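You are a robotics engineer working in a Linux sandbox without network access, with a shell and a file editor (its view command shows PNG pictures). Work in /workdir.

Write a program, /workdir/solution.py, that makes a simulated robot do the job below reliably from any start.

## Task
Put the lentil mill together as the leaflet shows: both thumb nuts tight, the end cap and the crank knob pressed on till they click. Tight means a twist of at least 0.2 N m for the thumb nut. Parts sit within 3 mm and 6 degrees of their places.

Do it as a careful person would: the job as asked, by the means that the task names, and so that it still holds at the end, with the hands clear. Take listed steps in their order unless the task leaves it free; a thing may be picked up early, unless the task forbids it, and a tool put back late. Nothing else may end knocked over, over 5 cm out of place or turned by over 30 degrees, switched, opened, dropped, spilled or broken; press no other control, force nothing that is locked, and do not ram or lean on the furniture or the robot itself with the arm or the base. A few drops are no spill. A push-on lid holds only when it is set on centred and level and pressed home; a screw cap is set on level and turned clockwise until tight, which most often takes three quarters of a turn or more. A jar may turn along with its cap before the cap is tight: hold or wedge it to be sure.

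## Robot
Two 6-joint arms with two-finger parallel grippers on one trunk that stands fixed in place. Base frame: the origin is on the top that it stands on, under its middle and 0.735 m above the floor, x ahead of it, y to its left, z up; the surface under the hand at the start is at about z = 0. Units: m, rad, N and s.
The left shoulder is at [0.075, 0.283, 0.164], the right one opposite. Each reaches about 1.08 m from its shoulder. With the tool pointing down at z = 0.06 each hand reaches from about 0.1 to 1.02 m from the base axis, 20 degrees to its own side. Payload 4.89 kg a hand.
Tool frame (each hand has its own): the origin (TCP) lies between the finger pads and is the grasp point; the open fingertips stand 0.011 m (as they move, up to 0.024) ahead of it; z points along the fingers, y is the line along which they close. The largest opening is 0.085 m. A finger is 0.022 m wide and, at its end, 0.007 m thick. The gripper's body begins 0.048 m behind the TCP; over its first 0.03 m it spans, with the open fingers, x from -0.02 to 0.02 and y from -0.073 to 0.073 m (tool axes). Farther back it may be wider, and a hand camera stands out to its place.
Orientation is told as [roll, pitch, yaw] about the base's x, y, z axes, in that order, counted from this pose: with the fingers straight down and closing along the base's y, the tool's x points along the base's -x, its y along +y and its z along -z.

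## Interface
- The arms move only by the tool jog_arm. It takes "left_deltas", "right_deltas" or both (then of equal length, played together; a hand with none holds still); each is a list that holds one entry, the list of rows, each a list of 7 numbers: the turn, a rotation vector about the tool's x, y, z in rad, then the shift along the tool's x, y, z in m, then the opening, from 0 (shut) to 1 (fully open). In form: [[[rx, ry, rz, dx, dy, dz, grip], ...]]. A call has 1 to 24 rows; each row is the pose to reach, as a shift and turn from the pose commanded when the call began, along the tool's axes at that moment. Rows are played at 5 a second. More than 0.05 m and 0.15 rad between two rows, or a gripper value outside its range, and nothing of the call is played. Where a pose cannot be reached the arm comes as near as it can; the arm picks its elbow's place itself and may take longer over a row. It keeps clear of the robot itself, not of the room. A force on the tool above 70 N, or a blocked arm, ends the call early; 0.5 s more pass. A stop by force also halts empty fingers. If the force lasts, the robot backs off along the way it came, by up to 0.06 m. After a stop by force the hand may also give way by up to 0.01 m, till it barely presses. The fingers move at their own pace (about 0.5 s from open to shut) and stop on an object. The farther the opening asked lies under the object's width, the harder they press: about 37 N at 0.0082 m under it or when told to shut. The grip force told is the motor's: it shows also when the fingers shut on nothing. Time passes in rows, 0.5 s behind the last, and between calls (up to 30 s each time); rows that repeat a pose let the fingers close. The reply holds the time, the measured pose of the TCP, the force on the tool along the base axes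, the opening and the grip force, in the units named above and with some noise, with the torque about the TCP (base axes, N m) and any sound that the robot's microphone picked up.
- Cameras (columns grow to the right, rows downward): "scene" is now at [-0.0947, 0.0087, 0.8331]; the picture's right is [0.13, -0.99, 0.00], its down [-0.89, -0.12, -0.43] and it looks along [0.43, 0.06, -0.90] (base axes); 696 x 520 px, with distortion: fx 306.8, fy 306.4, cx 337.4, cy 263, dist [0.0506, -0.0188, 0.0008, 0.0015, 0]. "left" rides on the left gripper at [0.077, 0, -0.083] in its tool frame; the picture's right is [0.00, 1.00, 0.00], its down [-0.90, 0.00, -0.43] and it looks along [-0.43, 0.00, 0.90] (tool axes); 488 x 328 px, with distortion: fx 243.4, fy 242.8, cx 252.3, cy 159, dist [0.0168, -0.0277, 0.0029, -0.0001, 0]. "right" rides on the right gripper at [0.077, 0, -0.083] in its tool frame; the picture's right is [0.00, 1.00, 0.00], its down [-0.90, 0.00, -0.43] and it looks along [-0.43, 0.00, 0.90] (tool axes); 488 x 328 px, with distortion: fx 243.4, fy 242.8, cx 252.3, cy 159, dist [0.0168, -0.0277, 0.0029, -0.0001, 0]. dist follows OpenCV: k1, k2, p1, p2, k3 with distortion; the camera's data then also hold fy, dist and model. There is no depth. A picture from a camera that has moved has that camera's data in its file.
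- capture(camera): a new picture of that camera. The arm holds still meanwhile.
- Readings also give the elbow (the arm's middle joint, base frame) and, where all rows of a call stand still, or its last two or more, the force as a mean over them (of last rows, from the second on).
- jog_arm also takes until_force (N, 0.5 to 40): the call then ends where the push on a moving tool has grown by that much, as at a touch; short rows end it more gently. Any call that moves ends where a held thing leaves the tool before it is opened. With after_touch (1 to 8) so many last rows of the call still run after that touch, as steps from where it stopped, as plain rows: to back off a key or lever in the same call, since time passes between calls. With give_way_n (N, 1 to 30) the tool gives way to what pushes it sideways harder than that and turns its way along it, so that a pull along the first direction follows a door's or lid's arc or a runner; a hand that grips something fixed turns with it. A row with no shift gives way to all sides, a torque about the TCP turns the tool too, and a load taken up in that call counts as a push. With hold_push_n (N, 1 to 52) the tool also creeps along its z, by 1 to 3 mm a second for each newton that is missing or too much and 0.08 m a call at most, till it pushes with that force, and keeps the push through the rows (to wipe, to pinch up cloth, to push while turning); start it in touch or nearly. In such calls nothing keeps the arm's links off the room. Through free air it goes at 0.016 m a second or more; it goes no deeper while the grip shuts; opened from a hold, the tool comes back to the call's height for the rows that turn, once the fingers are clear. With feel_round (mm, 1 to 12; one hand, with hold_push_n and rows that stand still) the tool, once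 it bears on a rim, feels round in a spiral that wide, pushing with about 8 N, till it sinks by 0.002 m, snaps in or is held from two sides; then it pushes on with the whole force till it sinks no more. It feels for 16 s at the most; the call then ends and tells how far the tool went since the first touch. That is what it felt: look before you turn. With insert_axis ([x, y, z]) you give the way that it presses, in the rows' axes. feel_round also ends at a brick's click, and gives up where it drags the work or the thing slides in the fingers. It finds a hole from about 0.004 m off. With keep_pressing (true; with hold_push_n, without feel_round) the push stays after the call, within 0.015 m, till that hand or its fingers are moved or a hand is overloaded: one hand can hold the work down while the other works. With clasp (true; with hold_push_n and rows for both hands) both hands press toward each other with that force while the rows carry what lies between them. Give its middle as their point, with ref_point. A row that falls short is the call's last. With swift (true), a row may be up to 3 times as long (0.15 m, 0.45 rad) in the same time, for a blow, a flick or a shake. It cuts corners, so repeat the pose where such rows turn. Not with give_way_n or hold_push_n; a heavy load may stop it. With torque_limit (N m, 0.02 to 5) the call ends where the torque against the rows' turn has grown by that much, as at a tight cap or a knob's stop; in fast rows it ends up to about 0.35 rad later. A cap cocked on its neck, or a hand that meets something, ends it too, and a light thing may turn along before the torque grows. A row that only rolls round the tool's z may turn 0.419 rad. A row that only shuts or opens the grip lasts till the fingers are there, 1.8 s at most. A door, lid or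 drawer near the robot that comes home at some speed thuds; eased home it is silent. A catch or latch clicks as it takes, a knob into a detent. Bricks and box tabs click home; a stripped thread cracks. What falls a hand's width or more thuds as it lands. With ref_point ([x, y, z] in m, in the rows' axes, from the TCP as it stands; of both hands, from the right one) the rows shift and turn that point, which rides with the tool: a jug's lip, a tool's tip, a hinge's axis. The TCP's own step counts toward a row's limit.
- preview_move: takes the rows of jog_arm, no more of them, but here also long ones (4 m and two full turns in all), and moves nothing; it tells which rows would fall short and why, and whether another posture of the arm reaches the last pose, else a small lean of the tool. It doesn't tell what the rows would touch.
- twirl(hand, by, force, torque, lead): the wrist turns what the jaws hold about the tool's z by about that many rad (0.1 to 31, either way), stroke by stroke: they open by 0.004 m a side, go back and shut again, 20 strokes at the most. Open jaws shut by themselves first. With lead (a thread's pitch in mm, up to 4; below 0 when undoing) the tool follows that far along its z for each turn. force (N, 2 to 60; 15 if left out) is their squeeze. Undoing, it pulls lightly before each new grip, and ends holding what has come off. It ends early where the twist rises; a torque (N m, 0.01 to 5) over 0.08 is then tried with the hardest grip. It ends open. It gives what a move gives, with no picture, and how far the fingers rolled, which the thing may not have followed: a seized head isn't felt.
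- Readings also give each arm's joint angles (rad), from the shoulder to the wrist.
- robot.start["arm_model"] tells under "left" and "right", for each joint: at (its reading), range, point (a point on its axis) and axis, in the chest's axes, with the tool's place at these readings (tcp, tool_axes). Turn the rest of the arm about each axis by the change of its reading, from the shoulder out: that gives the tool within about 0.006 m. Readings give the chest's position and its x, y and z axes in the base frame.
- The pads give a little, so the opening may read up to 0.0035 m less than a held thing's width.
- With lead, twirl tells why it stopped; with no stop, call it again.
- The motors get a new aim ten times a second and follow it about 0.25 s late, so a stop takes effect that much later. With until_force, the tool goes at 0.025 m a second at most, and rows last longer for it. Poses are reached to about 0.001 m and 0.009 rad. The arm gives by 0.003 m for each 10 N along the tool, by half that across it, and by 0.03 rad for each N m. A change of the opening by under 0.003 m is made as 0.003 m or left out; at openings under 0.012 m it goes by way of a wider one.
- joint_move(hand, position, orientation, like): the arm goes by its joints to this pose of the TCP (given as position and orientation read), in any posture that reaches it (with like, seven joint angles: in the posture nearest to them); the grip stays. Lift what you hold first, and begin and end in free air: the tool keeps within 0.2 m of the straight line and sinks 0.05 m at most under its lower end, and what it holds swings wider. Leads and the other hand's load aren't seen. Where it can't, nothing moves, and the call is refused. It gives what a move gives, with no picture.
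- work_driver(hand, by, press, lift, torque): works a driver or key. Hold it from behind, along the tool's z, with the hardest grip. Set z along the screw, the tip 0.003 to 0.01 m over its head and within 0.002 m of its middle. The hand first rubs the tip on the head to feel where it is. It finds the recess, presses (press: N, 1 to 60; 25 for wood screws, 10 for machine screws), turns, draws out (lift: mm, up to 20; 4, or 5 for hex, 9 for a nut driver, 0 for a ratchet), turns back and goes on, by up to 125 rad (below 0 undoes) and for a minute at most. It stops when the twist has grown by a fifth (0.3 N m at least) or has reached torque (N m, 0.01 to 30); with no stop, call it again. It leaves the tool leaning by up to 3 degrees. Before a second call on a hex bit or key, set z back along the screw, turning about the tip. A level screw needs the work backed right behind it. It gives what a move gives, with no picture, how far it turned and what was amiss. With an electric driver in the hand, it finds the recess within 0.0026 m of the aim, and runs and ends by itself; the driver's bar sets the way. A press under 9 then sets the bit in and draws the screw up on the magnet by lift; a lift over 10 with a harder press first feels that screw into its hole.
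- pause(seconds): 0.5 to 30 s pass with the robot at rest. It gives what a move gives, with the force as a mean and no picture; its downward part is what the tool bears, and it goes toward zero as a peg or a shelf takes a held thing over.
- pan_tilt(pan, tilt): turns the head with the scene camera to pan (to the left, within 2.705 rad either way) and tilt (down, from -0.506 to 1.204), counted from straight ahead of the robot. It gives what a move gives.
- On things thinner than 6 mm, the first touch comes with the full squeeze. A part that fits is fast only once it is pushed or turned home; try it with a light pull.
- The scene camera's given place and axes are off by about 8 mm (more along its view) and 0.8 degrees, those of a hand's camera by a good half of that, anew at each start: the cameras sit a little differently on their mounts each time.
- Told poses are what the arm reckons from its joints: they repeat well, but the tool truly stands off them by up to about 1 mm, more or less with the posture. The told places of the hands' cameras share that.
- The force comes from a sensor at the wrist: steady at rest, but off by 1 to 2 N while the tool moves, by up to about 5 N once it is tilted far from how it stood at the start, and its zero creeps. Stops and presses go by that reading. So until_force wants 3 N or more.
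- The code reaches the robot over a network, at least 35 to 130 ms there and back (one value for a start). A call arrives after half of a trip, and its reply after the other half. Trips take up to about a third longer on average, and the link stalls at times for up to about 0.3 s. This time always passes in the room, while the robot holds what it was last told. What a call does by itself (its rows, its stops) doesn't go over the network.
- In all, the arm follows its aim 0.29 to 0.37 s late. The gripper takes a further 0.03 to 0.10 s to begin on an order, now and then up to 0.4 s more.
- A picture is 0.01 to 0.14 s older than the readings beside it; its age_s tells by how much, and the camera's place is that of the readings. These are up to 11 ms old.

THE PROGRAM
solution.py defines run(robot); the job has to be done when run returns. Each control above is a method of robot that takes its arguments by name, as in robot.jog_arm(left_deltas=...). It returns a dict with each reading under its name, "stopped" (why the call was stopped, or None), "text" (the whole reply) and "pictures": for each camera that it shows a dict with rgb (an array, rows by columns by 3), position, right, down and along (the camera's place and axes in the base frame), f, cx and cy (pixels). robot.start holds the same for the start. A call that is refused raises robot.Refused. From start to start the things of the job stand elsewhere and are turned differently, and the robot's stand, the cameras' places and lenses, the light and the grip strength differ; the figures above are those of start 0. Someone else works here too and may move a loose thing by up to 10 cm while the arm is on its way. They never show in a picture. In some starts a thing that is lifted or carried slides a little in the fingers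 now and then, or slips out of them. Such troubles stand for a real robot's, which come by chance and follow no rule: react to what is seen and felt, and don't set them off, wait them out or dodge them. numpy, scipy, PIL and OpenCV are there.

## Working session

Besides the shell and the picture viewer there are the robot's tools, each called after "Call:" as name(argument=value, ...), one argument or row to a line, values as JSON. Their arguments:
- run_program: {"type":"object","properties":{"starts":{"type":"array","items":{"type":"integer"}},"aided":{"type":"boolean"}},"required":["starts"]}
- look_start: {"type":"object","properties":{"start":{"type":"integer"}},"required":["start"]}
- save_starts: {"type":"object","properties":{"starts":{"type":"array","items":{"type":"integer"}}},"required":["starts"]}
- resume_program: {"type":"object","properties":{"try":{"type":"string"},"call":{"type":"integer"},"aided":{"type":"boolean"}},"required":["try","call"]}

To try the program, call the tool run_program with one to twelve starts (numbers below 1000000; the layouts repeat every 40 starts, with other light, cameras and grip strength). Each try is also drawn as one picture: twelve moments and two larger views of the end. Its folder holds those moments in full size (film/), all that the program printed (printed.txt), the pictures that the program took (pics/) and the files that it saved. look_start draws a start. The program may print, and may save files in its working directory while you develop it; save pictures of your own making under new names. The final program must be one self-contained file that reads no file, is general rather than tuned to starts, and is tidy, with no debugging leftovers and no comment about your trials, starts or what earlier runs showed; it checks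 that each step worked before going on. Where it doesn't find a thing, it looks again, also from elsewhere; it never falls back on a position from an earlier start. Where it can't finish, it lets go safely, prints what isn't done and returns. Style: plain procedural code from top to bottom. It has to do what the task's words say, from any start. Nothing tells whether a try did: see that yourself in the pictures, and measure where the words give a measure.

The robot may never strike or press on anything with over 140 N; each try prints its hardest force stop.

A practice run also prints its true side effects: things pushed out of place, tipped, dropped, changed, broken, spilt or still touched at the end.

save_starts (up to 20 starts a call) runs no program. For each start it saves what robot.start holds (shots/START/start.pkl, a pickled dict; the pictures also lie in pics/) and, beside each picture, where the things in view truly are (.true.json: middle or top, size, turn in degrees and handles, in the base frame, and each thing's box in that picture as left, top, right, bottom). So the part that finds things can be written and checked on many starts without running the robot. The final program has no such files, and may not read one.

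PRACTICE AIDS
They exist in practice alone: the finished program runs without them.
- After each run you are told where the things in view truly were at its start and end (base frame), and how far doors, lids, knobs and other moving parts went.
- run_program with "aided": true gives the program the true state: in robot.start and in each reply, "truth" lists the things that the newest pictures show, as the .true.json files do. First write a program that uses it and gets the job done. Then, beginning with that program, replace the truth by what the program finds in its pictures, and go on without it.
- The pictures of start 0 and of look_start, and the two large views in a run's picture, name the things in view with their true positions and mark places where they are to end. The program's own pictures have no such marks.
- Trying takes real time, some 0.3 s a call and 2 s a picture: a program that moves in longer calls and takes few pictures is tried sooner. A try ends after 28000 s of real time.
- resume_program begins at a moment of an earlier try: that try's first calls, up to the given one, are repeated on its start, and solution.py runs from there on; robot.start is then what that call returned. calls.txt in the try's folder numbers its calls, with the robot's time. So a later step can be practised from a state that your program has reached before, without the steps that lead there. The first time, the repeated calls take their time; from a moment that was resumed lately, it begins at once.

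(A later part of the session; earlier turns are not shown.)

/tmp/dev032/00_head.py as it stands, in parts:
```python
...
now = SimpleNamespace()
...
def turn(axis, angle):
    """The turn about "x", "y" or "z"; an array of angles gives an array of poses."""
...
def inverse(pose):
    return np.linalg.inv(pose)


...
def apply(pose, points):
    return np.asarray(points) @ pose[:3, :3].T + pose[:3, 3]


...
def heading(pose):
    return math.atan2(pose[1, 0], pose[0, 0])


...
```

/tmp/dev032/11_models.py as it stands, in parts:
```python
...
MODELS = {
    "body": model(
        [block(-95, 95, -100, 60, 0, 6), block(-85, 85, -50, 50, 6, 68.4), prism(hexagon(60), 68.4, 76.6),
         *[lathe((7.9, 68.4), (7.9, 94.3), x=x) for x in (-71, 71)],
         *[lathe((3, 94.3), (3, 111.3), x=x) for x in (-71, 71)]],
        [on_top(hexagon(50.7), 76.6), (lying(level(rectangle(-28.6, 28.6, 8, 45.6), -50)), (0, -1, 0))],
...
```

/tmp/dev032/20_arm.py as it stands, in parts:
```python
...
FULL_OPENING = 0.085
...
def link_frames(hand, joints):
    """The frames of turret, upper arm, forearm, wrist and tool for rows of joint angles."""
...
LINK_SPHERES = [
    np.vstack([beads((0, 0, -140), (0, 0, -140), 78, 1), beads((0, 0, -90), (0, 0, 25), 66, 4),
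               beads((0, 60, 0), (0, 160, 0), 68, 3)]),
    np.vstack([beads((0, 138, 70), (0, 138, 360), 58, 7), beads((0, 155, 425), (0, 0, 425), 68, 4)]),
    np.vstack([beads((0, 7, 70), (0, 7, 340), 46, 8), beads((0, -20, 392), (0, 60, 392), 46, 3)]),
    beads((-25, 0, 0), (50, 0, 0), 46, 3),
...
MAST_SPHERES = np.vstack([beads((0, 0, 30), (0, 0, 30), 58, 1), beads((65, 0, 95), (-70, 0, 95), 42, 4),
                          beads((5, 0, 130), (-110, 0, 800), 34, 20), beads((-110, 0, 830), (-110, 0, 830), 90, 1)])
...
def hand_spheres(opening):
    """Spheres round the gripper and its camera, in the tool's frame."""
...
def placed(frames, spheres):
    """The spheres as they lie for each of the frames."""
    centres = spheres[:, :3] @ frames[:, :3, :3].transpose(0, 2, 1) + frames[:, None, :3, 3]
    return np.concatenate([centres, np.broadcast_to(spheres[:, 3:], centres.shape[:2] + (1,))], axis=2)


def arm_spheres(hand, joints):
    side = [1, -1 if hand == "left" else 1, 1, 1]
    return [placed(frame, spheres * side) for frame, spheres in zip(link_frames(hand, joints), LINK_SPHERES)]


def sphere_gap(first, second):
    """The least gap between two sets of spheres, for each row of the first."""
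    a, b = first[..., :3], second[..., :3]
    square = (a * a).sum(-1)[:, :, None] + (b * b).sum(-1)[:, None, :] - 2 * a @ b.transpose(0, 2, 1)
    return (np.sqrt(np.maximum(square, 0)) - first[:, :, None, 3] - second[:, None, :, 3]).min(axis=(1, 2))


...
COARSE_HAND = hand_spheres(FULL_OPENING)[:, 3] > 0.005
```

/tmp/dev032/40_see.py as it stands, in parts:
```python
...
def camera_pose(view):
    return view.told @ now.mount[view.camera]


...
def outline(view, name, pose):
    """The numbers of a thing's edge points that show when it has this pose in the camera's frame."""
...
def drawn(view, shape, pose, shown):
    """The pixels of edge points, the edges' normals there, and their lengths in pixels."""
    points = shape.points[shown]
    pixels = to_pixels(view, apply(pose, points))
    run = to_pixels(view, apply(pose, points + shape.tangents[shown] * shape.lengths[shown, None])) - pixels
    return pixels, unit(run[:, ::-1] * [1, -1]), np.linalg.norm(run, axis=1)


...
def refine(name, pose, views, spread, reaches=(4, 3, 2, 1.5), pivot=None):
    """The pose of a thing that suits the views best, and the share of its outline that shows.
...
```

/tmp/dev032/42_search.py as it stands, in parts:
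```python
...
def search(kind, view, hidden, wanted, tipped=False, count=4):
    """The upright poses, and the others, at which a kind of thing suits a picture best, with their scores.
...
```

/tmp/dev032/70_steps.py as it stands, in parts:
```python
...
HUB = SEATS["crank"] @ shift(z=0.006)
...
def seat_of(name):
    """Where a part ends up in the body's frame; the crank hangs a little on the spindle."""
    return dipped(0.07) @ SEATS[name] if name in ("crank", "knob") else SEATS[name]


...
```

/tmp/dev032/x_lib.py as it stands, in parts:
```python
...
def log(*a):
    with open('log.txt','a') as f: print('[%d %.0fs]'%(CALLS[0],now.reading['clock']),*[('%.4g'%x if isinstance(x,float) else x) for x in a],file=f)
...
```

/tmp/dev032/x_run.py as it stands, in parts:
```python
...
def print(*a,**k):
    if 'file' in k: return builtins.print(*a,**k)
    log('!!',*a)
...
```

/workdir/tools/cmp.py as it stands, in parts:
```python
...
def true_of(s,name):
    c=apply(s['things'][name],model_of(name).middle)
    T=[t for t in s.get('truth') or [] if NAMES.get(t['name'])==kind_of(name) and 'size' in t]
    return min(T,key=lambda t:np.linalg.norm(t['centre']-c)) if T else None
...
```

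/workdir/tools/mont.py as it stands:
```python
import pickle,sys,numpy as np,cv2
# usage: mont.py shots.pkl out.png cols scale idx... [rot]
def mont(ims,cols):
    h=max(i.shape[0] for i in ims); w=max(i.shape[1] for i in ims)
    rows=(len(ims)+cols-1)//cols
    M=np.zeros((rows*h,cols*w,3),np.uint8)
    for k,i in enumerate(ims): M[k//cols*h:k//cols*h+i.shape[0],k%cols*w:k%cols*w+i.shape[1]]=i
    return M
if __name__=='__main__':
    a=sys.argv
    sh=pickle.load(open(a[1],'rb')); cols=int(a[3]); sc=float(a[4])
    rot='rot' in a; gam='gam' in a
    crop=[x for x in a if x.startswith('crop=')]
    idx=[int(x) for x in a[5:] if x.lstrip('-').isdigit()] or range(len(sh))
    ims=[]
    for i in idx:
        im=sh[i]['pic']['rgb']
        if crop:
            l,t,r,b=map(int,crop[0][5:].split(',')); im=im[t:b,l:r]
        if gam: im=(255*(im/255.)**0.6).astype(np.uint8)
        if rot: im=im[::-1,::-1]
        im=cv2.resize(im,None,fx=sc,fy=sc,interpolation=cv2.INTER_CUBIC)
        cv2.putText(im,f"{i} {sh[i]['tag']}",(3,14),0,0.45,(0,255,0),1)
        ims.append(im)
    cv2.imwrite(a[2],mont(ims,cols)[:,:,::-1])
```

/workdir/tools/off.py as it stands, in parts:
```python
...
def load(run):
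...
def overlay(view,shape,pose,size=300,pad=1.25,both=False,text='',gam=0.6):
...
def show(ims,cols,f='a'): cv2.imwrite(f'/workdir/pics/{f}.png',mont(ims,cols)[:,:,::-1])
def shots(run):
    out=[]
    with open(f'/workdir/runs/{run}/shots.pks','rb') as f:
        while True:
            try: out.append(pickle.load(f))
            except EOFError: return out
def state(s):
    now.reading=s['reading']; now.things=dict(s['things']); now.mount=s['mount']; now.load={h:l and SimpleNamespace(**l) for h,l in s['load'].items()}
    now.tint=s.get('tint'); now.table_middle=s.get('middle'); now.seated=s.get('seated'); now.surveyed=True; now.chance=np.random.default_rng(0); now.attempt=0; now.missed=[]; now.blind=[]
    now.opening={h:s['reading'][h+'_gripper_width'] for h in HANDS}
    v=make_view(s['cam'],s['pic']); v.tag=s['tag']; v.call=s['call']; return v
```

View /workdir/runs/032_start27/film.png

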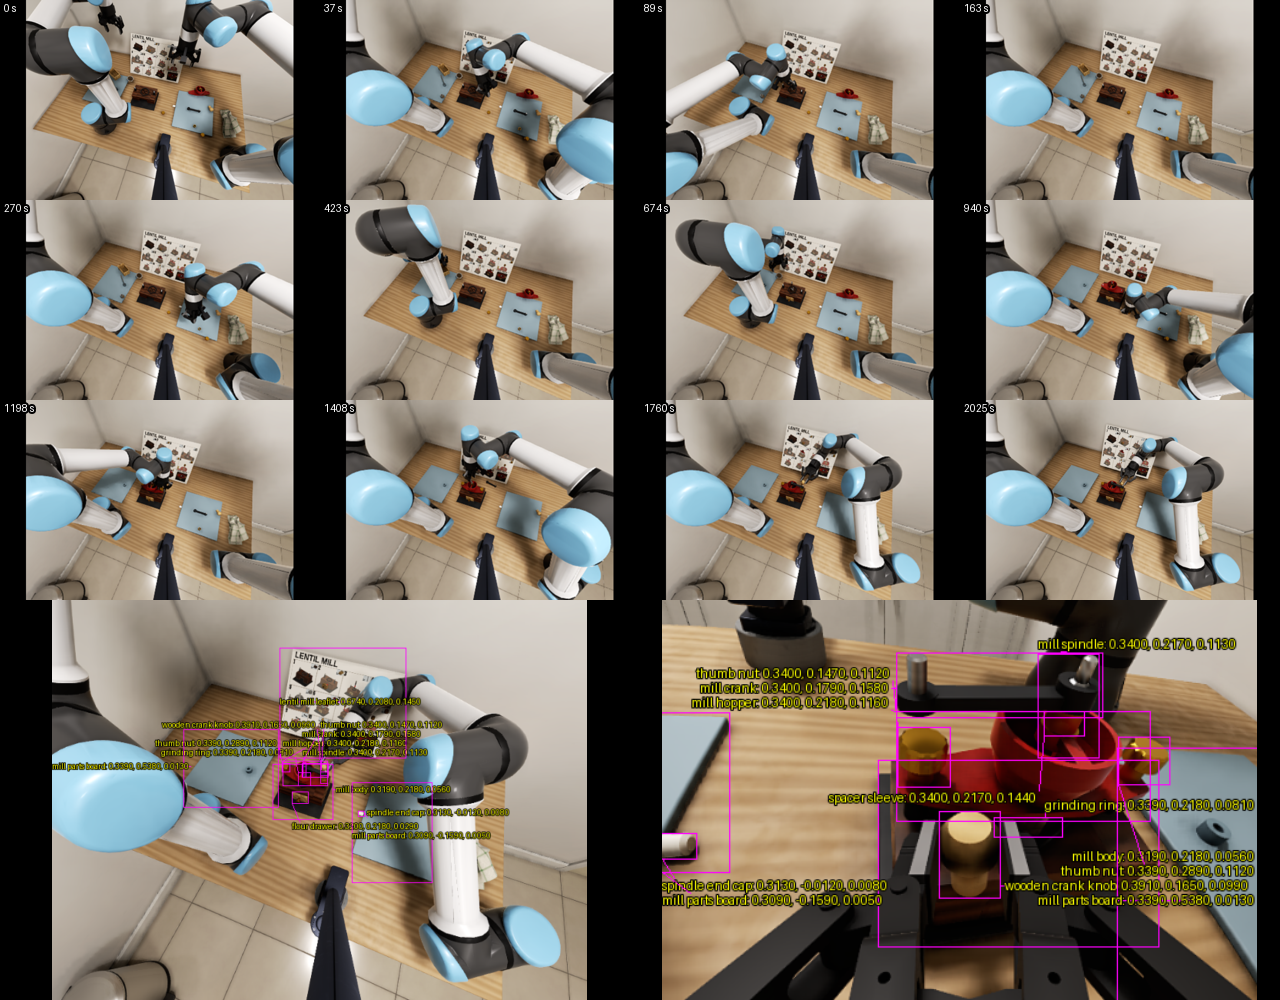

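```bash
cd /workdir && cat > /tmp/t.py <<'E'
exec(open('/workdir/tools/off.py').read())
S={s['call']:s for s in shots('032_start27')}
v=state(S[573]); body=now.things['body']
ims=[]
for angle in np.arange(-5,6)*0.11:
    p,sh=refine("crank", body @ turn("z", angle) @ seat_of("crank"), [v],[0.015, 0.015, 0.1, 0.0007, 0.0007, 0.0007], pivot=body @ HUB)
    C=inverse(camera_pose(v))@p; o=outline(v,'crank',C)
    print('%.2f %.2f share %.2f len %.0f'%(angle,heading(inverse(body)@p),sh,drawn(v,MODELS['crank'],C,o)[2].sum()))
    if abs(angle)<0.01 or angle>0.54: ims.append(overlay(v,MODELS['crank'],p,420,1.8))
show(ims,2)
E
python3 /tmp/t.py; grep -h "^\[.*\] crank " runs/03[12]*/log.txt | awk '{print $4, $(NF-3), $0}' | sed 's/\[\([0-9]*\) [0-9]*s\]/\1/' | python3 -c "
import sys,re
out=[]
for l in sys.stdin:
    m=re.search(r'crank ([\d.e-]+) \[(.*)\]',l)
    if m:
        v=[float(x) for x in m[2].split()]; out.append((round(v[2]),float(m[1])))
print(len(out),[o for o in out if abs(o[0])>45 or o[1]<0.4])"
```

```text
-0.55 -0.56 share 0.32 len 117
-0.44 -0.48 share 0.35 len 130
-0.33 -0.32 share 0.26 len 208
-0.22 -0.25 share 0.32 len 248
-0.11 -0.12 share 0.20 len 304
0.00 0.01 share 0.56 len 326
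0.11 0.09 share 0.21 len 319
0.22 0.23 share 0.27 len 257
0.33 0.33 share 0.29 len 191
0.44 0.41 share 0.38 len 118
0.55 0.55 share 0.58 len 67
121 [(-124, 0.7169), (-97, 0.6362), (112, 0.8535), (-334, 0.1411), (65, 0.6506), (48, 0.6947), (54, 0.6678), (54, 0.589), (-432, 0.1661), (174, 0.2334), (-226, 0.1718), (4, 0.2661), (138, 0.855), (13, 0.3761), (313, 0.1734), (261, 0.1705), (-239, 0.2248), (-125, 0.2066), (-95, 0.2332), (96, 0.1649), (548, 0.5832), (2, 0.3904), (-5, 0.3603), (30, 0.3771), (0, 0.2883), (16, 0.3511), (17, 0.3715), (4, 0.1928), (486, 0.2172), (321, 0.1706), (-78, 0.3345), (-1, 0.329), (-549, 0.0), (-560, 0.1662), (285, 0.2285), (-134, 0.1956), (48, 0.645), (14, 0.3427), (7, 0.3952), (-526, 0.4317), (-53, 0.6287), (-63, 0.3178)]
```

View /workdir/pics/a.png

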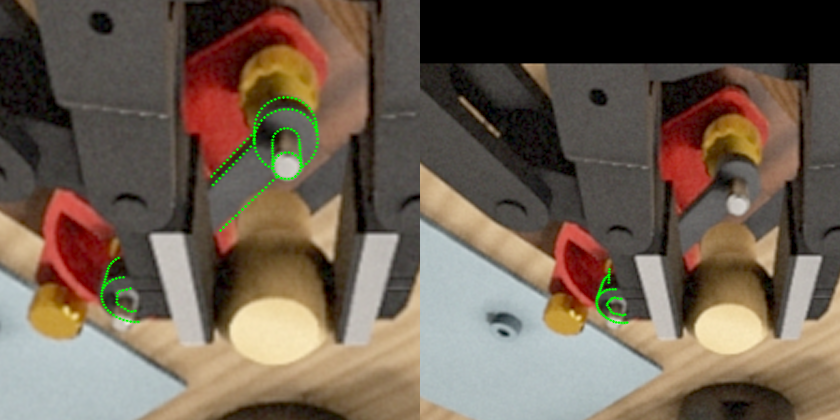

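```bash
cd /workdir && grep -n "crank 0.4317" runs/03*/log.txt | cut -c1-120; sed -n '/INJECT sleeve/,/checkpoint put_on_crank/p' runs/032_start10/log.txt | grep -v "<short> preview" | cut -c1-160 | head -40; grep -h "\] at " runs/03[12]*/log.txt | python3 -c "
import sys,re,collections
D=collections.defaultdict(list)
for l in sys.stdin:
    m=re.search(r'at (\w+)( \d)? ([\d.e-]+) \[(.*)\]',l)
    D[m[1]].append(round(float(m[3])*100))
for k,v in D.items(): print(k,sorted(v))"
```

```text
runs/032_start8/log.txt:259:[591 1559s] crank 0.4317 [  34.48   -0.64 -525.75    0.16   -1.02    0.59]
[354 1035s] INJECT sleeve [ 0.3  -0.09  0.22]
[355 1040s] !! put_on sleeve: the left arm stopped: a held thing left the tool (injected)
[362 1054s] mill 0.7439 [ 0.6  -0.47  2.25  1.36 -0.87 -1.89]
[362 1054s] at sleeve 0.3384 [ 3.01 -1.37 -0.05  0.45 -1.36 -1.93]
[362 1054s] checkpoint put_on_sleeve cpu 493
[364 1058s] inspect crank 0.7638 0.7638 [-48.05   3.3    3.73  -0.72  -0.3    0.92]
[366 1062s] inspect crank 0.7348 0.7461 0.7268 [ 9.67 -5.44  0.32  0.91  0.08 -1.26]
[370 1083s] pregrasp crank right 0.01173 [-0.   -0.   -0.02  0.   -0.   -0.  ] tool [ 0. -0. -1.] 0.02 1.591
[370 1083s] !! put_on crank: the crank is no longer where it was
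[373 1087s] mill 0.6728 [-0.35  0.43 -1.74 -1.39  0.19  0.3 ]
[373 1087s] crank 0.1411 [  21.78    2.41 -334.47    0.27    0.25   -0.3 ]
[373 1087s] at crank 0.1479 [-2.42 -2.94 -0.18  0.08  0.07 -0.82]
[375 1091s] inspect crank 0.1544 0.1544 [    5.26    61.32 -1150.83    53.74    70.1     -2.11]
[379 1100s] seek crank 0.1062 [ 0.22 -0.47  0.01]
[381 1104s] seek crank 0.105 [ 0.22 -0.47  0.01]
[383 1108s] seek crank 0.7528 [ 0.4  -0.44  0.01]
[386 1114s] inspect crank 0.7553 0.7553 [-66.15 -13.81   9.33   0.41  -1.12  -1.59]
[388 1118s] inspect crank 0.7415 0.7523 0.7354 [-6.46  1.81 -1.18  0.    0.16 -0.16]
[392 1131s] pregrasp crank right 0.6656 [ 0.03 -0.1  -7.49  0.11 -0.09 -0.02] tool [ 0. -0. -1.] 0.02 1.59
[395 1136s] grip 0.0199 21.8
[398 1143s] mill 0.8441 [ 0.15  0.29  0.62  0.89 -0.26 -0.5 ]
[398 1143s] load crank 1 False 0.5536 [1.86 4.39 0.05 0.43 0.28 0.13]
[398 1143s] load crank 1 True 0.557 [ 1.11  2.59 -0.47  0.47  0.29  0.09]
[399 1145s] off [ 2.22 -0.29  0.47 -0.29 -0.13  0.06]
[401 1152s] push crank 0.2154 [0.7 0.6 0. ]
[405 1156s] mill 0.8522 [ 0.21  0.34 -0.62  0.11  0.08 -0.13]
[405 1156s] crank 0.6187 [11.36  5.21 -1.53  1.35 -0.55 -0.2 ]
[405 1156s] at crank 0.6214 [17.28  4.65  0.93  1.41 -0.53 -0.22]
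[405 1156s] checkpoint put_on_crank cpu 519
drawer [0, 4, 11, 11, 12, 12, 13, 13, 14, 15, 15, 22, 22, 23, 24, 64, 64, 67, 67, 70, 70, 70, 71, 71, 71, 72, 73, 73, 74, 75, 75, 75, 77, 77, 78, 79, 79, 80]
spindle [4, 4, 5, 5, 6, 6, 7, 8, 12, 13, 13, 17, 45, 48, 51, 52, 53, 54, 54, 55, 56, 58, 58, 60, 60, 61, 62, 64, 66, 68, 70, 79]
cone [13, 15, 15, 16, 16, 17, 19, 24, 54, 57, 58, 58, 59, 61, 63, 63, 64, 64, 65, 65, 66, 66, 67, 68, 69, 69, 73, 75]
ring [11, 14, 16, 17, 17, 17, 22, 33, 75, 76, 80, 82, 83, 84, 85, 85, 86, 86, 87, 87, 87, 88, 89, 91, 91, 91, 92, 93]
hopper [12, 14, 14, 15, 15, 15, 16, 18, 20, 64, 66, 67, 67, 67, 68, 68, 68, 69, 71, 72, 72, 74, 74, 76, 76, 79, 79, 80, 81]
nut [0, 6, 10, 10, 11, 11, 12, 12, 42, 44, 44, 46, 47, 47, 48, 48, 49, 50, 50, 51, 51, 52, 53, 53, 54, 54, 54, 54, 54, 56, 57, 57, 58, 58, 59, 59, 59, 59, 60, 60, 60, 61, 62, 62, 62, 62, 62, 63, 64, 64, 64, 65, 65, 65, 65, 65, 65, 65, 65, 65, 66, 66, 67, 68, 68, 68, 68, 68, 68, 69, 69, 69, 69, 70, 70, 70, 70, 71, 71, 71, 71, 71, 72, 72, 73, 73, 77, 78]
sleeve [11, 13, 15, 17, 17, 18, 23, 25, 26, 34, 43, 51, 51, 52, 56, 56, 57, 59, 60, 61, 61, 62, 63, 64, 66, 68, 72, 72, 76]
crank [12, 15, 16, 17, 17, 17, 17, 17, 19, 19, 19, 21, 21, 22, 23, 23, 23, 24, 25, 26, 30, 37, 53, 57, 58, 58, 58, 59, 60, 61, 61, 61, 61, 62, 63, 64, 64, 65, 65, 66, 68]
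knob [12, 14, 28, 29, 30, 36, 42, 44, 44, 44, 45, 46, 47, 47, 49, 50, 50, 50, 52, 54, 55, 55, 57, 58, 61, 67]
cap [0, 9, 13, 14, 18, 18, 20, 46, 51, 56, 56, 58, 59, 60, 61, 62, 64, 64, 65, 65, 67, 69, 70, 71, 76, 82]
```

```bash
cd /workdir && sed -n '/INJECT spindle/,$p' runs/032_start21/log.txt | grep -v "<short> preview" | cut -c1-170 | grep -v "\] seek" | head -50; cat tools/cmp.py tools/see.py
```

```text
[130 414s] INJECT spindle [0.35 0.21 0.21]
[131 420s] !! put_on spindle: the left arm stopped: a held thing left the tool (injected)
[134 425s] late [-9.    4.   -0.02  2.07  2.44 19.57] [ 0.2  0.2 -0.9] [ 0.23 -0.38  2.15  1.77  1.57  0.17]
[135 426s] late [-9.    4.   -0.02  2.17  2.44 19.67] [ 0.1  0.1 -0.7] [ 0.23 -0.38  2.15  1.77  1.57  0.17]
[136 427s] !! put_on spindle: the left arm fell short
[139 437s] mill 0.7664 [ 1.6  -0.19 -0.83  0.22  0.36  0.48]
[139 437s] at spindle 0.05116 [-4.99 -2.78  0.34  0.02 -0.07  0.75]
[145 467s] inspect spindle 0.5216 0.5216 [ 123.72 -169.1   -80.92    9.02    5.63    2.91]
[148 475s] inspect spindle 0.5614 0.498 0.6189 [3120.3   358.11   -6.45    6.29   -0.28  125.56]
[154 500s] pregrasp spindle left 0.6622 [-0.72 -0.03 -0.    0.08 -0.04 -0.67] tool [ 0.09  0.28 -0.96] 0.01 4.879
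[158 508s] !! put_on spindle: the fingers did not get their hold
[161 513s] mill 0.7491 [ 0.74 -1.86  1.09  0.27 -0.24 -0.04]
[161 513s] at spindle 0.06791 [ 2.42 -1.4  -0.32  0.04 -0.01 -0.41]
[163 518s] inspect spindle 0.5579 0.5579 [ 67.47 219.62 639.79 -26.23  -2.67   0.21]
[167 533s] inspect spindle 0.5964 0.5292 0.6765 [2907.73 -942.35  327.04   -2.09    3.59  129.11]
[169 551s] aside spindle left [0.22 0.57 0.02] 1.532 1.606
[172 562s] pregrasp spindle left 0.5563 [ -0.75   1.69 -98.23   0.38  -0.65  -0.14] tool [-0.06  0.33 -0.94] 0.01 6.436
[176 568s] !! put_on spindle: the fingers did not get their hold
[179 573s] mill 0.7683 [-0.11  1.63 -0.01 -1.65 -0.02 -0.37]
[179 573s] at spindle 0.1715 [-14.23  -1.77  -2.     0.05  -0.56   0.16]
[181 577s] mill 0.6811 [-0.51  0.92 -1.49  0.44 -1.14  0.12]
[181 577s] at spindle 0.05007 [-1.71  3.74  0.34 -0.03 -0.07 -0.83]
[183 581s] inspect spindle 0.6055 0.6055 [-23.99  32.99 116.69  -3.16  -2.09  18.24]
[185 589s] inspect spindle 0.482 0.5699 0.3704 [-3115.52    40.22   -63.31    -1.35    -0.71   122.91]
[188 598s] pregrasp spindle left 0.4452 [-0.16 -0.93 18.96  0.32 -0.14 -0.18] tool [ 0.03  0.31 -0.95] 0.01 5.295
[192 605s] !! put_on spindle: the fingers did not get their hold
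[195 616s] mill 0.7723 [ 0.99 -0.26  0.85  0.85  1.29  0.26]
[195 616s] at spindle 0.05713 [-3.04 -0.06 -0.24 -0.09 -0.03  0.5 ]
[197 619s] inspect spindle 0.5812 0.5812 [-3101.28   324.2    -61.66    -3.46     2.17   131.48]
[200 629s] inspect spindle 0.3788 0.5027 0.2158 [-35.81 -54.09  23.19   4.9   -3.22   8.33]
[202 642s] inspect spindle 0.4441 0.2982 0.5596 [  12.52   36.29 -119.2    -1.03    5.55    0.41]
[211 686s] shoved spindle [43.32 26.88  0.92]
[214 690s] inspect spindle 0.2795 0.2795 [-101.64   78.75   38.18   -6.     13.32    4.69]
[216 703s] inspect spindle 0.2414 0.1675 0.3076 [ 29.09 117.99 309.67 -10.43  -0.83   2.  ]
[224 737s] inspect spindle 0.4451 0.4451 [  2.29 -32.54 -70.21   0.98  -0.5  -10.68]
[226 744s] inspect spindle 0.4073 0.4488 0.3594 [-37.67  69.65 -39.81  -5.01  -2.41  -4.05]
[228 763s] aside spindle right [0.41 0.04 0.01] 1.531 1.606
[232 779s] pregrasp spindle right 0.3667 [-4.42  0.6  36.48 -0.24 -0.45 -0.35] tool [-0.05  0.31 -0.95] 0.009 1.376
[235 785s] grip 0 18.7
[237 788s] !! put_on spindle: the fingers did not get their hold
[237 788s] !! Not done: put_on spindle, put_on cone, put_on ring, put_on hopper, put_on nut 1, tighten nut 1, put_on nut 2, tighten nut 2, put_on sleeve, put_on crank, pr
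[239 795s] checkpoint clear_hands cpu 523
# believed vs true pose of held parts (and body) in each shot of runs
exec(open('/workdir/tools/off.py').read())
def true_of(s,name):
    c=apply(s['things'][name],model_of(name).middle)
    T=[t for t in s.get('truth') or [] if NAMES.get(t['name'])==kind_of(name) and 'size' in t]
    return min(T,key=lambda t:np.linalg.norm(t['centre']-c)) if T else None
def diff(s,name,pose=None):
    pose=s['things'][name] if pose is None else pose; t=true_of(s,name)
    return t and ((t['centre']-apply(pose,model_of(name).middle))*1000,t['tilt'],round(math.degrees(lean(pose))))
if __name__=='__main__' and len(sys.argv)>1:
  for run in sys.argv[1:]:
    print('==',run)
    for s in shots(run):
        for h,l in s['load'].items():
            if l and (d:=diff(s,l['name'])):
                b=diff(s,'body')
                print(s['call'],s['cam'][0],l['name'],'off',d[0].round(1),'tilt true/bel',d[1],d[2],'body',b and b[0].round(1))
# see.py run name call... : overlays of the believed pose
exec(open('/workdir/tools/cmp.py').read().split("if __name__")[0])
ims=[]
for a in sys.argv[1:]:
    run,name,calls=a.split(':'); name=name.replace('_',' '); S=shots(run)
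    for s in S:
        if str(s['call']) in calls.split(','):
            v=state(s); P=s['things'].get(name); 
            if P is None: continue
            ims.append(overlay(v,model_of(name),P,size=300,pad=2.0 if model_of(name).radius<0.03 else 1.2,text='%s %s %d'%(run[9:],name,s['call'])))
show(ims,5)
```

```bash
cd /workdir && cat > /tmp/t.py <<'E'
exec(open('/workdir/tools/cmp.py').read().split("if __name__")[0])
S=shots('032_start21'); ims=[]
for s in S:
    if s['call'] in(145,148,154,163,167,172,185,188,202,214,226,232):
        v=state(s); P=s['things'].get('spindle'); t=true_of(s,'spindle')
        print(s['call'],t and (t['centre'],t['yaw'],t['tilt']),apply(P,MODELS['spindle'].middle)*1000,P[:3,2])
        ims.append(overlay(v,MODELS['spindle'],P,size=330,pad=1.3,text=str(s['call'])))
show(ims,4)
E
python3 /tmp/t.py
```

```text
145 ([0.197, 0.258, 0.006], -16.0, 92) [192.28 252.61  10.79] [ 0.21  0.97 -0.14]
148 ([0.197, 0.258, 0.006], -16.0, 92) [193.9  254.11  12.19] [0.3  0.95 0.04]
154 ([0.197, 0.258, 0.006], -16.0, 92) [196.6  257.16   6.65] [-0.3  -0.95 -0.04]
163 ([0.197, 0.258, 0.006], -16.0, 92) [196.81 257.8    6.6 ] [-0.3  -0.95 -0.04]
167 ([0.197, 0.258, 0.006], -16.0, 92) [194.83 259.37  19.22] [-0.29 -0.92 -0.26]
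172 ([0.197, 0.258, 0.006], -16.0, 92) [194.85 253.09   7.65] [0.3  0.95 0.04]
185 ([0.197, 0.258, 0.006], -16.0, 92) [201.32 269.93   9.07] [0.28 0.96 0.01]
188 ([0.197, 0.258, 0.006], -16.0, 92) [200.72 271.16   8.02] [-0.3  -0.95 -0.04]
202 ([0.197, 0.258, 0.006], -16.0, 92) [204.08 268.85   6.16] [0.3  0.95 0.06]
214 ([0.204, 0.258, 0.006], -12.0, 92) [234.15 292.38   6.29] [0.31 0.95 0.02]
226 ([0.204, 0.258, 0.006], -12.0, 92) [205.56 257.65  11.57] [0.24 0.96 0.12]
232 ([0.204, 0.258, 0.006], -12.0, 92) [204.44 253.45  11.87] [0.23 0.97 0.04]
```

View /workdir/pics/a.png

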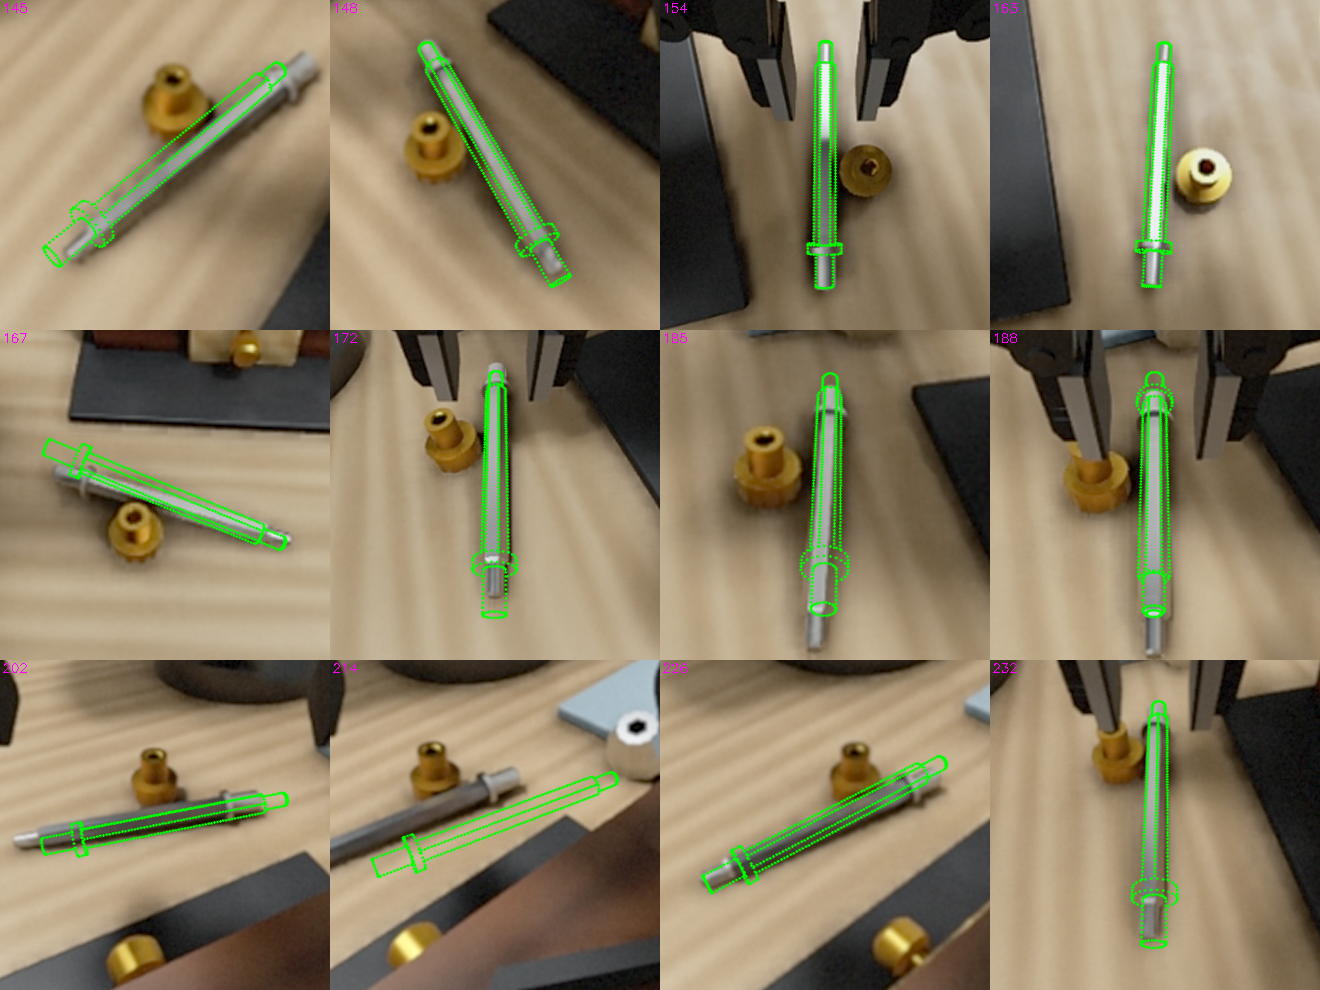

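```bash
cd /workdir && for s in 21 9 28 27; do grep -B3 "late" runs/032_start$s/log.txt | grep -v "late" | cut -c1-420 | tail -3; echo; done; sed -n '/INJECT cone/,/checkpoint put_on_cone/p' runs/032_start24/log.txt | cut -c1-200 | head -24
```

```text
[128 412s] grip 0.0094 29.1
[130 414s] INJECT spindle [0.35 0.21 0.21]
[131 420s] !! put_on spindle: the left arm stopped: a held thing left the tool (injected)

[474 1309s] pregrasp knob right 0.6001 [ 49.92 -96.82   9.6    0.31   0.21  -1.07] tool [-0.5  -0.5  -0.71] 0.027 1.62
[476 1311s]   <short> jog_arm ["right hand out of reach, approached as far as the arm can: row 6 (row 6: the arm would meet the robot's body; short by 0.007 m and 0.0 rad)"]
[477 1314s] grip 0.0265 43.7

[472 1277s]   <short> preview_move ["right hand would fall short: row 22, 23, 24 (row 22: the arm would meet the robot's body; short by 0.005 m and 0.0 rad; no clear posture reaches the last pose from here; it does with the tool turned by [-0.122, -0.209, 0.087] rad about the base axes)"]
[473 1277s]   <short> preview_move ["right hand would fall short: row 22, 23, 24 (row 22: the arm would meet the robot's body; short by 0.005 m and 0.0 rad; no clear posture reaches the last pose from here; it does with the tool turned by [-0.122, -0.209, 0.087] rad about the base axes)"]
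[474 1277s]   <short> jog_arm ["right hand out of reach, approached as far as the arm can: row 12 (row 12: the arm would meet the robot's body; short by 0.017 m and 0.035 rad)"]

[433 1284s]   <short> preview_move ["left hand would fall short: row 22, 23, 24 (row 22: the arm would meet the robot's body; short by 0.008 m and 0.035 rad; no clear posture reaches the last pose from here; it does with the tool turned by [0.105, 0.227, -0.087] rad about the base axes)"]
[434 1284s]   <short> preview_move ["left hand would fall short: row 23, 24 (row 23: the arm would meet the robot's body; short by 0.012 m and 0.0 rad; no clear posture reaches the last pose from here; it does with the tool turned by [0.105, 0.227, -0.087] rad about the base axes)"]
[435 1284s]   <short> jog_arm ["left hand out of reach, approached as far as the arm can: row 17 (row 17: the arm would meet the robot's body; short by 0.022 m and 0.087 rad)"]

[103 356s] INJECT cone [0.34 0.22 0.2 ]
[104 360s] !! put_on cone: the left arm stopped: a held thing left the tool (injected)
[110 369s] mill 0.788 [ 0.17  0.12  0.26  0.11  0.14 -0.16]
[110 369s] at cone 0.1645 [ 2.38 -0.27  1.06 -0.08 -0.34 -0.77]
[112 373s] mill 0.7606 [-1.81  0.12  1.04  0.12 -0.14 -0.1 ]
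[112 373s] at cone 0.2353 [ 0.55 -0.27  0.17 -0.01 -0.06  0.11]
[114 377s] mill 0.6379 [ 1.64 -0.31 -2.36  0.05 -0.2  -0.01]
[114 377s] at cone 0.1324 [ 0.01  0.56 -0.56  0.22  0.07 -0.5 ]
[118 388s] seek cone 0.8339 [ 0.34  0.22 -0.  ]
[121 403s] inspect cone 0.6784 0.6784 [ -4.93  11.16 -66.96  -0.18  -0.64   0.73]
[123 409s] inspect cone 0.7089 0.6731 0.7443 [ 8.11 -4.16 -0.29  0.01  0.47  0.45]
[123 409s] !! put_on cone: there is no clear way for the left arm
[126 429s] mill 0.7841 [ 0.66 -0.19  2.15 -0.7  -0.04 -0.03]
[126 429s] at cone 0.1469 [ 0.15  1.33 -0.47  0.43  0.39 -0.52]
[128 432s] inspect cone 0.6379 0.6379 [29.5  -6.31 -9.96  0.21  1.61 -0.04]
[130 439s] inspect cone 0.6417 0.596 0.7276 [-19.26   7.14  28.1   -0.06  -0.67  -0.02]
[133 452s] pregrasp cone right 0.7227 [ 0.03  0.01  2.25  0.1  -0.06 -0.05] tool [-0.32 -0.38 -0.87] 0.033 3.509
[136 458s] grip 0.034 33.3
[139 463s] mill 0.7672 [ 0.29 -0.11  0.83  0.26  0.28  0.31]
[139 463s] load cone 1 False 0.5293 [ 1.86 -7.23 -0.51  0.32  0.78  0.49]
[139 463s] load cone 1 True 0.5994 [ -1.01 -57.39  -1.49   0.1    0.89   0.23]
[140 466s] off [ 2.61  2.82  1.34 -0.02  0.02  0.02]
[143 480s] push cone -3.712 [ 0.3  0.  -1.4]
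[147 484s] mill 0.7686 [-0.68 -0.47 -0.04 -0.29 -0.31 -0.18]
```

```bash
cd /workdir && cat > /tmp/t.py <<'E'
exec(open('/workdir/tools/off.py').read())
import re
def parts(hand,j):
    j=np.array([j]); P=link_frames(hand,j)[-1]
    turret, upper, fore, wrist, last = arm_spheres(hand, j)
    g=placed(P, hand_spheres(FULL_OPENING)[COARSE_HAND]); M=MAST_SPHERES[None]
    d={}
    for a,A in (('wrist',wrist),('last',last),('grip',g),('fore',fore),('upper',upper)):
        for b,B in (('turret',turret),('upper',upper),('fore',fore),('mast',M)):
            if a==b or (a,b) in(('wrist','fore'),('last','fore'),('fore','upper'),('upper','fore'),('upper','turret')): continue
            d[a+'-'+b]=round(sphere_gap(A,B)[0]*1000)
    print(hand,j[0],'tcp',P[0,:3,3],P[0,:3,2],sorted(d.items(),key=lambda e:e[1])[:4])
parts('right',[0.24,-0.68,2.59,1.65,1.81,2.4]); parts('right',[0.3,-0.27,2.47,1.47,1.91,-0.36]); parts('left',[-0.33,-0.71,2.31,1.15,1.54,0.08]); parts('left',[0.23,-0.38,2.15,1.77,1.57,0.17])
E
python3 /tmp/t.py; cat runs/03[12]*/log.txt | grep "<short> jog" | cut -c1-200; cat runs/03[12]*/log.txt | grep "<short> prev" | grep -o "(row [0-9]*: [a-z' ]*" | sed 's/(row [0-9]*: //' | sort | uniq -c; sed -n '129,137p' runs/032_start21/calls.txt
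```

```text
right [ 0.24 -0.68  2.59  1.65  1.81  2.4 ] tcp [ 0.18 -0.31  0.11] [-0.19 -0.29 -0.94] [('grip-turret', 27), ('grip-fore', 68), ('wrist-upper', 87), ('fore-turret', 88)]
right [ 0.3  -0.27  2.47  1.47  1.91 -0.36] tcp [ 0.16 -0.33  0.11] [-0.5 -0.5 -0.7] [('grip-turret', 39), ('grip-fore', 62), ('grip-upper', 91), ('last-turret', 124)]
left [-0.33 -0.71  2.31  1.15  1.54  0.08] tcp [0.2  0.32 0.21] [-0.4  -0.17 -0.9 ] [('grip-turret', 33), ('grip-upper', 80), ('grip-fore', 82), ('upper-mast', 105)]
left [ 0.23 -0.38  2.15  1.77  1.57  0.17] tcp [0.35 0.21 0.24] [-0. -0. -1.] [('grip-fore', 81), ('upper-mast', 200), ('wrist-upper', 201), ('grip-turret', 215)]
[387 1032s]   <short> jog_arm ["right hand out of reach, approached as far as the arm can: row 9 (row 9: the arm would meet the robot's body; short by 0.015 m and 0.07 rad)"]
[437 1218s]   <short> jog_arm ["left hand out of reach, approached as far as the arm can: row 3 (row 3: the arm would meet the robot's body; short by 0.009 m and 0.0 rad)"]
[435 1284s]   <short> jog_arm ["left hand out of reach, approached as far as the arm can: row 17 (row 17: the arm would meet the robot's body; short by 0.022 m and 0.087 rad)"]
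[474 1277s]   <short> jog_arm ["right hand out of reach, approached as far as the arm can: row 12 (row 12: the arm would meet the robot's body; short by 0.017 m and 0.035 rad)"]
[476 1311s]   <short> jog_arm ["right hand out of reach, approached as far as the arm can: row 6 (row 6: the arm would meet the robot's body; short by 0.007 m and 0.0 rad)"]
     99 joint 
     14 the arm would meet the robot's body
129 414.0 s jog_arm
130 418.9 s jog_arm
131 420.3 s jog_arm
132 421.2 s jog_arm
133 423.3 s jog_arm
134 425.2 s jog_arm
135 426.3 s pause
136 427.4 s pause
137 431.4 s jog_arm
```

```bash
cd /workdir && cat > /tmp/t.py <<'E'
exec(open('/workdir/tools/off.py').read())
def parts(hand,j):
    j=np.array([j]); P=link_frames(hand,j)[-1]
    turret, upper, fore, wrist, last = arm_spheres(hand, j)
    H=hand_spheres(FULL_OPENING)[COARSE_HAND]; g=placed(P, H)[0]; t=turret[0]
    D=np.linalg.norm(g[:,None,:3]-t[None,:,:3],axis=2)-g[:,None,3]-t[None,:,3]
    a,b=np.unravel_index(D.argmin(),D.shape)
    print(hand,D.min().round(3),H[a]*1000,LINK_SPHERES[0][b]*1000, 'in turret frame',apply(inverse(link_frames(hand,j)[0][0]),g[a,:3])*1000)
parts('right',[0.24,-0.68,2.59,1.65,1.81,2.4]); parts('right',[0.3,-0.27,2.47,1.47,1.91,-0.36]); parts('left',[-0.33,-0.71,2.31,1.15,1.54,0.08])
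S=pickle.load(open('/workdir/tools/short.pkl','rb')); print(type(S),len(S),S[0] if isinstance(S,list) else list(S)[:3])
E
python3 /tmp/t.py; grep -l short.pkl tools/*.py | head; cat dev/x_prev.py | cut -c1-220
```

```text
right 0.027 [  0.   -64.5  -41.48  12.  ] [  0. 110.   0.  68.] in turret frame [103.98 132.7  -13.62]
right 0.039 [ 5.   50.5  -1.48  6.5 ] [  0. 110.   0.  68.] in turret frame [ 99.99  96.88 -53.09]
left 0.033 [ 5.   50.5  -1.48  6.5 ] [  0. 110.   0.  68.] in turret frame [ 91.49 -91.49  53.43]
<class 'tuple'> 4 [{'body': array([[-0.03,  1.  ,  0.  ,  0.3 ],
       [-1.  , -0.03, -0.01, -0.01],
       [-0.01, -0.  ,  1.  ,  0.  ],
       [ 0.  ,  0.  ,  0.  ,  1.  ]]), 'leaflet': array([[-0.  ,  1.  ,  0.  ,  0.54],
       [-1.  , -0.  , -0.  ,  0.  ],
       [-0.  , -0.  ,  1.  ,  0.  ],
       [ 0.  ,  0.  ,  0.  ,  1.  ]]), 'board 1': array([[-0.1 , -0.99, -0.  ,  0.33],
       [ 0.99, -0.1 ,  0.  ,  0.3 ],
       [-0.  ,  0.  ,  1.  ,  0.  ],
       [ 0.  ,  0.  ,  0.  ,  1.  ]]), 'board 2': array([[-0.12, -0.99,  0.  ,  0.32],
       [ 0.99, -0.12, -0.  , -0.3 ],
       [ 0.  ,  0.  ,  1.  , -0.  ],
       [ 0.  ,  0.  ,  0.  ,  1.  ]]), 'hopper': array([[-0.03,  1.  ,  0.  ,  0.3 ],
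       [-1.  , -0.03, -0.01, -0.01],
       [-0.01, -0.  ,  1.  ,  0.1 ],
       [ 0.  ,  0.  ,  0.  ,  1.  ]]), 'drawer': array([[-0.03,  1.  ,  0.  ,  0.25],
       [-1.  , -0.03, -0.01, -0.01],
       [-0.01, -0.  ,  1.  ,  0.01],
       [ 0.  ,  0.  ,  0.  ,  1.  ]]), 'crank': array([[ 0.12,  0.99, -0.02,  0.32],
       [-0.99,  0.12, -0.01, -0.25],
       [-0.01,  0.02,  1.  ,  0.01],
       [ 0.  ,  0.  ,  0.  ,  1.  ]]), 'spindle': array([[-0.03,  1.  ,  0.  ,  0.3 ],
       [-1.  , -0.03, -0.01, -0.01],
       [-0.01, -0.  ,  1.  ,  0.05],
       [ 0.  ,  0.  ,  0.  ,  1.  ]]), 'holder': array([[1.  , 0.  , 0.  , 0.33],
       [0.  , 1.  , 0.  , 0.22],
       [0.  , 0.  , 1.  , 0.01],
       [0.  , 0.  , 0.  , 1.  ]]), 'ring': array([[-0.03,  1.  ,  0.  ,  0.3 ],
       [-1.  , -0.03, -0.01, -0.01],
       [-0.01, -0.  ,  1.  ,  0.07],
       [ 0.  ,  0.  ,  0.  ,  1.  ]]), 'cone': array([[-0.03,  1.  ,  0.  ,  0.3 ],
       [-1.  , -0.03, -0.01, -0.01],
       [-0.01, -0.  ,  1.  ,  0.07],
       [ 0.  ,  0.  ,  0.  ,  1.  ]]), 'knob': array([[ 0.01,  0.81,  0.59,  0.17],
       [-0.  ,  0.59, -0.81, -0.21],
       [-1.  ,  0.01,  0.01,  0.02],
       [ 0.  ,  0.  ,  0.  ,  1.  ]]), 'nut 2': array([[-0.03,  1.  ,  0.  ,  0.3 ],
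       [-1.  , -0.03, -0.01, -0.08],
       [-0.01, -0.  ,  1.  ,  0.1 ],
       [ 0.  ,  0.  ,  0.  ,  1.  ]]), 'cap': array([[-0.41, -0.91,  0.01,  0.52],
       [ 0.91, -0.41, -0.03, -0.31],
       [ 0.03, -0.01,  1.  ,  0.  ],
       [ 0.  ,  0.  ,  0.  ,  1.  ]]), 'sleeve': array([[-0.03,  1.  ,  0.  ,  0.3 ],
       [-1.  , -0.03, -0.01, -0.01],
       [-0.01, -0.  ,  1.  ,  0.14],
       [ 0.  ,  0.  ,  0.  ,  1.  ]]), 'nut 1': array([[-0.03,  1.  ,  0.  ,  0.31],
       [-1.  , -0.03, -0.01,  0.06],
       [-0.01, -0.  ,  1.  ,  0.1 ],
       [ 0.  ,  0.  ,  0.  ,  1.  ]])}, -0.010000000000023324, array([[ 0.81,  0.5 , -0.3 ,  0.21],
       [ 0.47, -0.87, -0.18, -0.33],
       [-0.35,  0.  , -0.94,  0.07],
       [ 0.  ,  0.  ,  0.  ,  1.  ]])]
import pickle
def run(robot):
    now.robot=robot; now.reading=dict(robot.start); now.opening={h:0.085 for h in HANDS}
    rng=np.random.default_rng(0)
    out=[]
    for h,g in (('left',shift(0.45,0.5,0.33)@DOWN),('right',shift(0.45,-0.3,0.25)@DOWN)):
        jog(h,straight(tool_pose(h),g,0.04)[1:])
    h='right'
    while len(out)<260:
        p=rng.uniform([0.08,-0.7,0.02],[0.45,0.25,0.3])
        T=shift(*p)@turn('z',rng.uniform(-3.2,3.2))@turn('y',rng.uniform(-1.0,1.2))@turn('z',rng.choice([0,np.pi]))@DOWN
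        q,ok=joints_for(h,T[None])
        if not ok[0]: continue
        g=robot_gap(h,q,T[None])[0]
        if not -0.05<g<0.02: continue
        Q=np.linspace(joint_angles(h),q[0],25)[1:]; P=link_frames(h,Q)[-1]
        if P[:,2,3].min()<0: continue
        try: r=robot.preview_move(**rows_to(h,P))
        except robot.Refused as e: print(e); continue
        out.append((Q,r['text']))
    pickle.dump((out,{k:v for k,v in now.reading.items() if k!='pictures'}),open('prev.pkl','wb'))
```

```bash
cd /workdir && python3 - <<'E'
import re,glob
for d in sorted(glob.glob('runs/03[12]*')):
    cur=[]; name=None
    for l in open(d+'/log.txt'):
        m=re.search(r'\] press (\w+) \[(.*?)\] \[(.*?)\] ?(\w*)',l)
        if m:
            name=m[1]; cur.append('%.0f%s'%(float(m[2].split()[2]),m[4][:1]))
        elif cur and '<jog' not in l:
            if name=='knob': print(d[5:],name,' '.join(cur))
            else: print('      cap',' '.join(cur))
            cur=[]
E
sed -n '/checkpoint put_on_crank/,/checkpoint press_on_knob/p' runs/032_start28/log.txt | grep -E "at knob|crank|!!" | cut -c1-150
```

```text
031_start1 knob 0 2 4 4 7 8 9 10 12s
      cap 1 4 6 9s
031_start13 knob -1 1 2 4 5 6 8 10 13s
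      cap 1 4 6 9s
031_start19 knob -1 0 2 3 5 6 7 9 11 12s
      cap 1 4 6 9s
031_start2 knob -2 -1 1 2 2 4 5 7 8s
031_start3 knob 1 1 2 4 5 6 7 10 11 12s
      cap 2 4 7 10s
031_start30 knob 0 2 4 5 6 8 9 11s
      cap 1 4 7s
031_start5 knob -1 1 3 3 4 5 8 9s
      cap 2 4 8 9s
031_start6 knob 2 2 5 6 7 8 10 10s
      cap 2 4 5s
031_start7 knob 2 2 3 5 6 7 9 9 9s
      cap 2 5 8 8s
032_start0 knob 1 3 5 6 7 8 9 12 13s
      cap 2 4 6 10s
032_start10 knob 2 2 5 7 8 10 13 14s
032_start15 knob 1 2 2 3 5 8 8 12 14s
032_start18 knob 1 2 3 4 7 9 10 12 13s
032_start24 knob 2 2 4 4 5 7 9 10 12 13s
      cap 2 4 6 8 9s
032_start27 knob 0 -0 0 -0 0 1 -0 0 -0 -0 0 -0 -0 -0
032_start28 knob 1 1 3 5 6 7 8 9 12s
      cap 2 4 6s
032_start34 knob 1 2 4 4 6 7 8 10 10 12 13s
      cap 1 4 7 11s
032_start4 knob 0 1 3 4 6 7 9 10 11s
      cap 1 4 6 6s
032_start8 knob 0 4 4 4 6 6 8 9 11 12s
032_start9 knob 0 2 3 4 4 6 7 8 10 12 14s
      cap 2 5 8 10s
[459 1262s] checkpoint put_on_crank cpu 523
[504 1346s] crank 0.457 [  1.51   1.06 -17.77   0.01   0.85  -0.1 ]
[514 1367s] crank 0.4004 [ -1.63  -9.49 -12.41   0.79   0.35   0.43]
[529 1391s] crank 0.3904 [-0.86 -7.12  2.37  0.96  0.45  0.18]
[529 1391s] at knob 0.293 [ 2.31  0.57 -1.66  0.25 -0.15  0.68]
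[532 1396s] crank 0.3603 [ 1.27 -0.68 -5.23 -0.07 -0.43  0.13]
[532 1396s] at knob 0.4368 [14.99  6.36 -1.63  1.58  0.43 -3.23]
[534 1400s] crank 0.3771 [ -3.69 -10.    30.41  -0.54   0.38   0.52]
[534 1400s] at knob 0.1229 [ 0.31  0.1   0.08  0.22 -0.12 -0.92]
[534 1400s] !! press_on knob: the knob does not sit in its place
[536 1402s] crank 0.2883 [ 1.91 15.41 -0.33  0.81  0.61 -0.18]
[536 1402s] at knob 0.4414 [-10.18  13.83   3.3    0.39  -0.1   -0.68]
```

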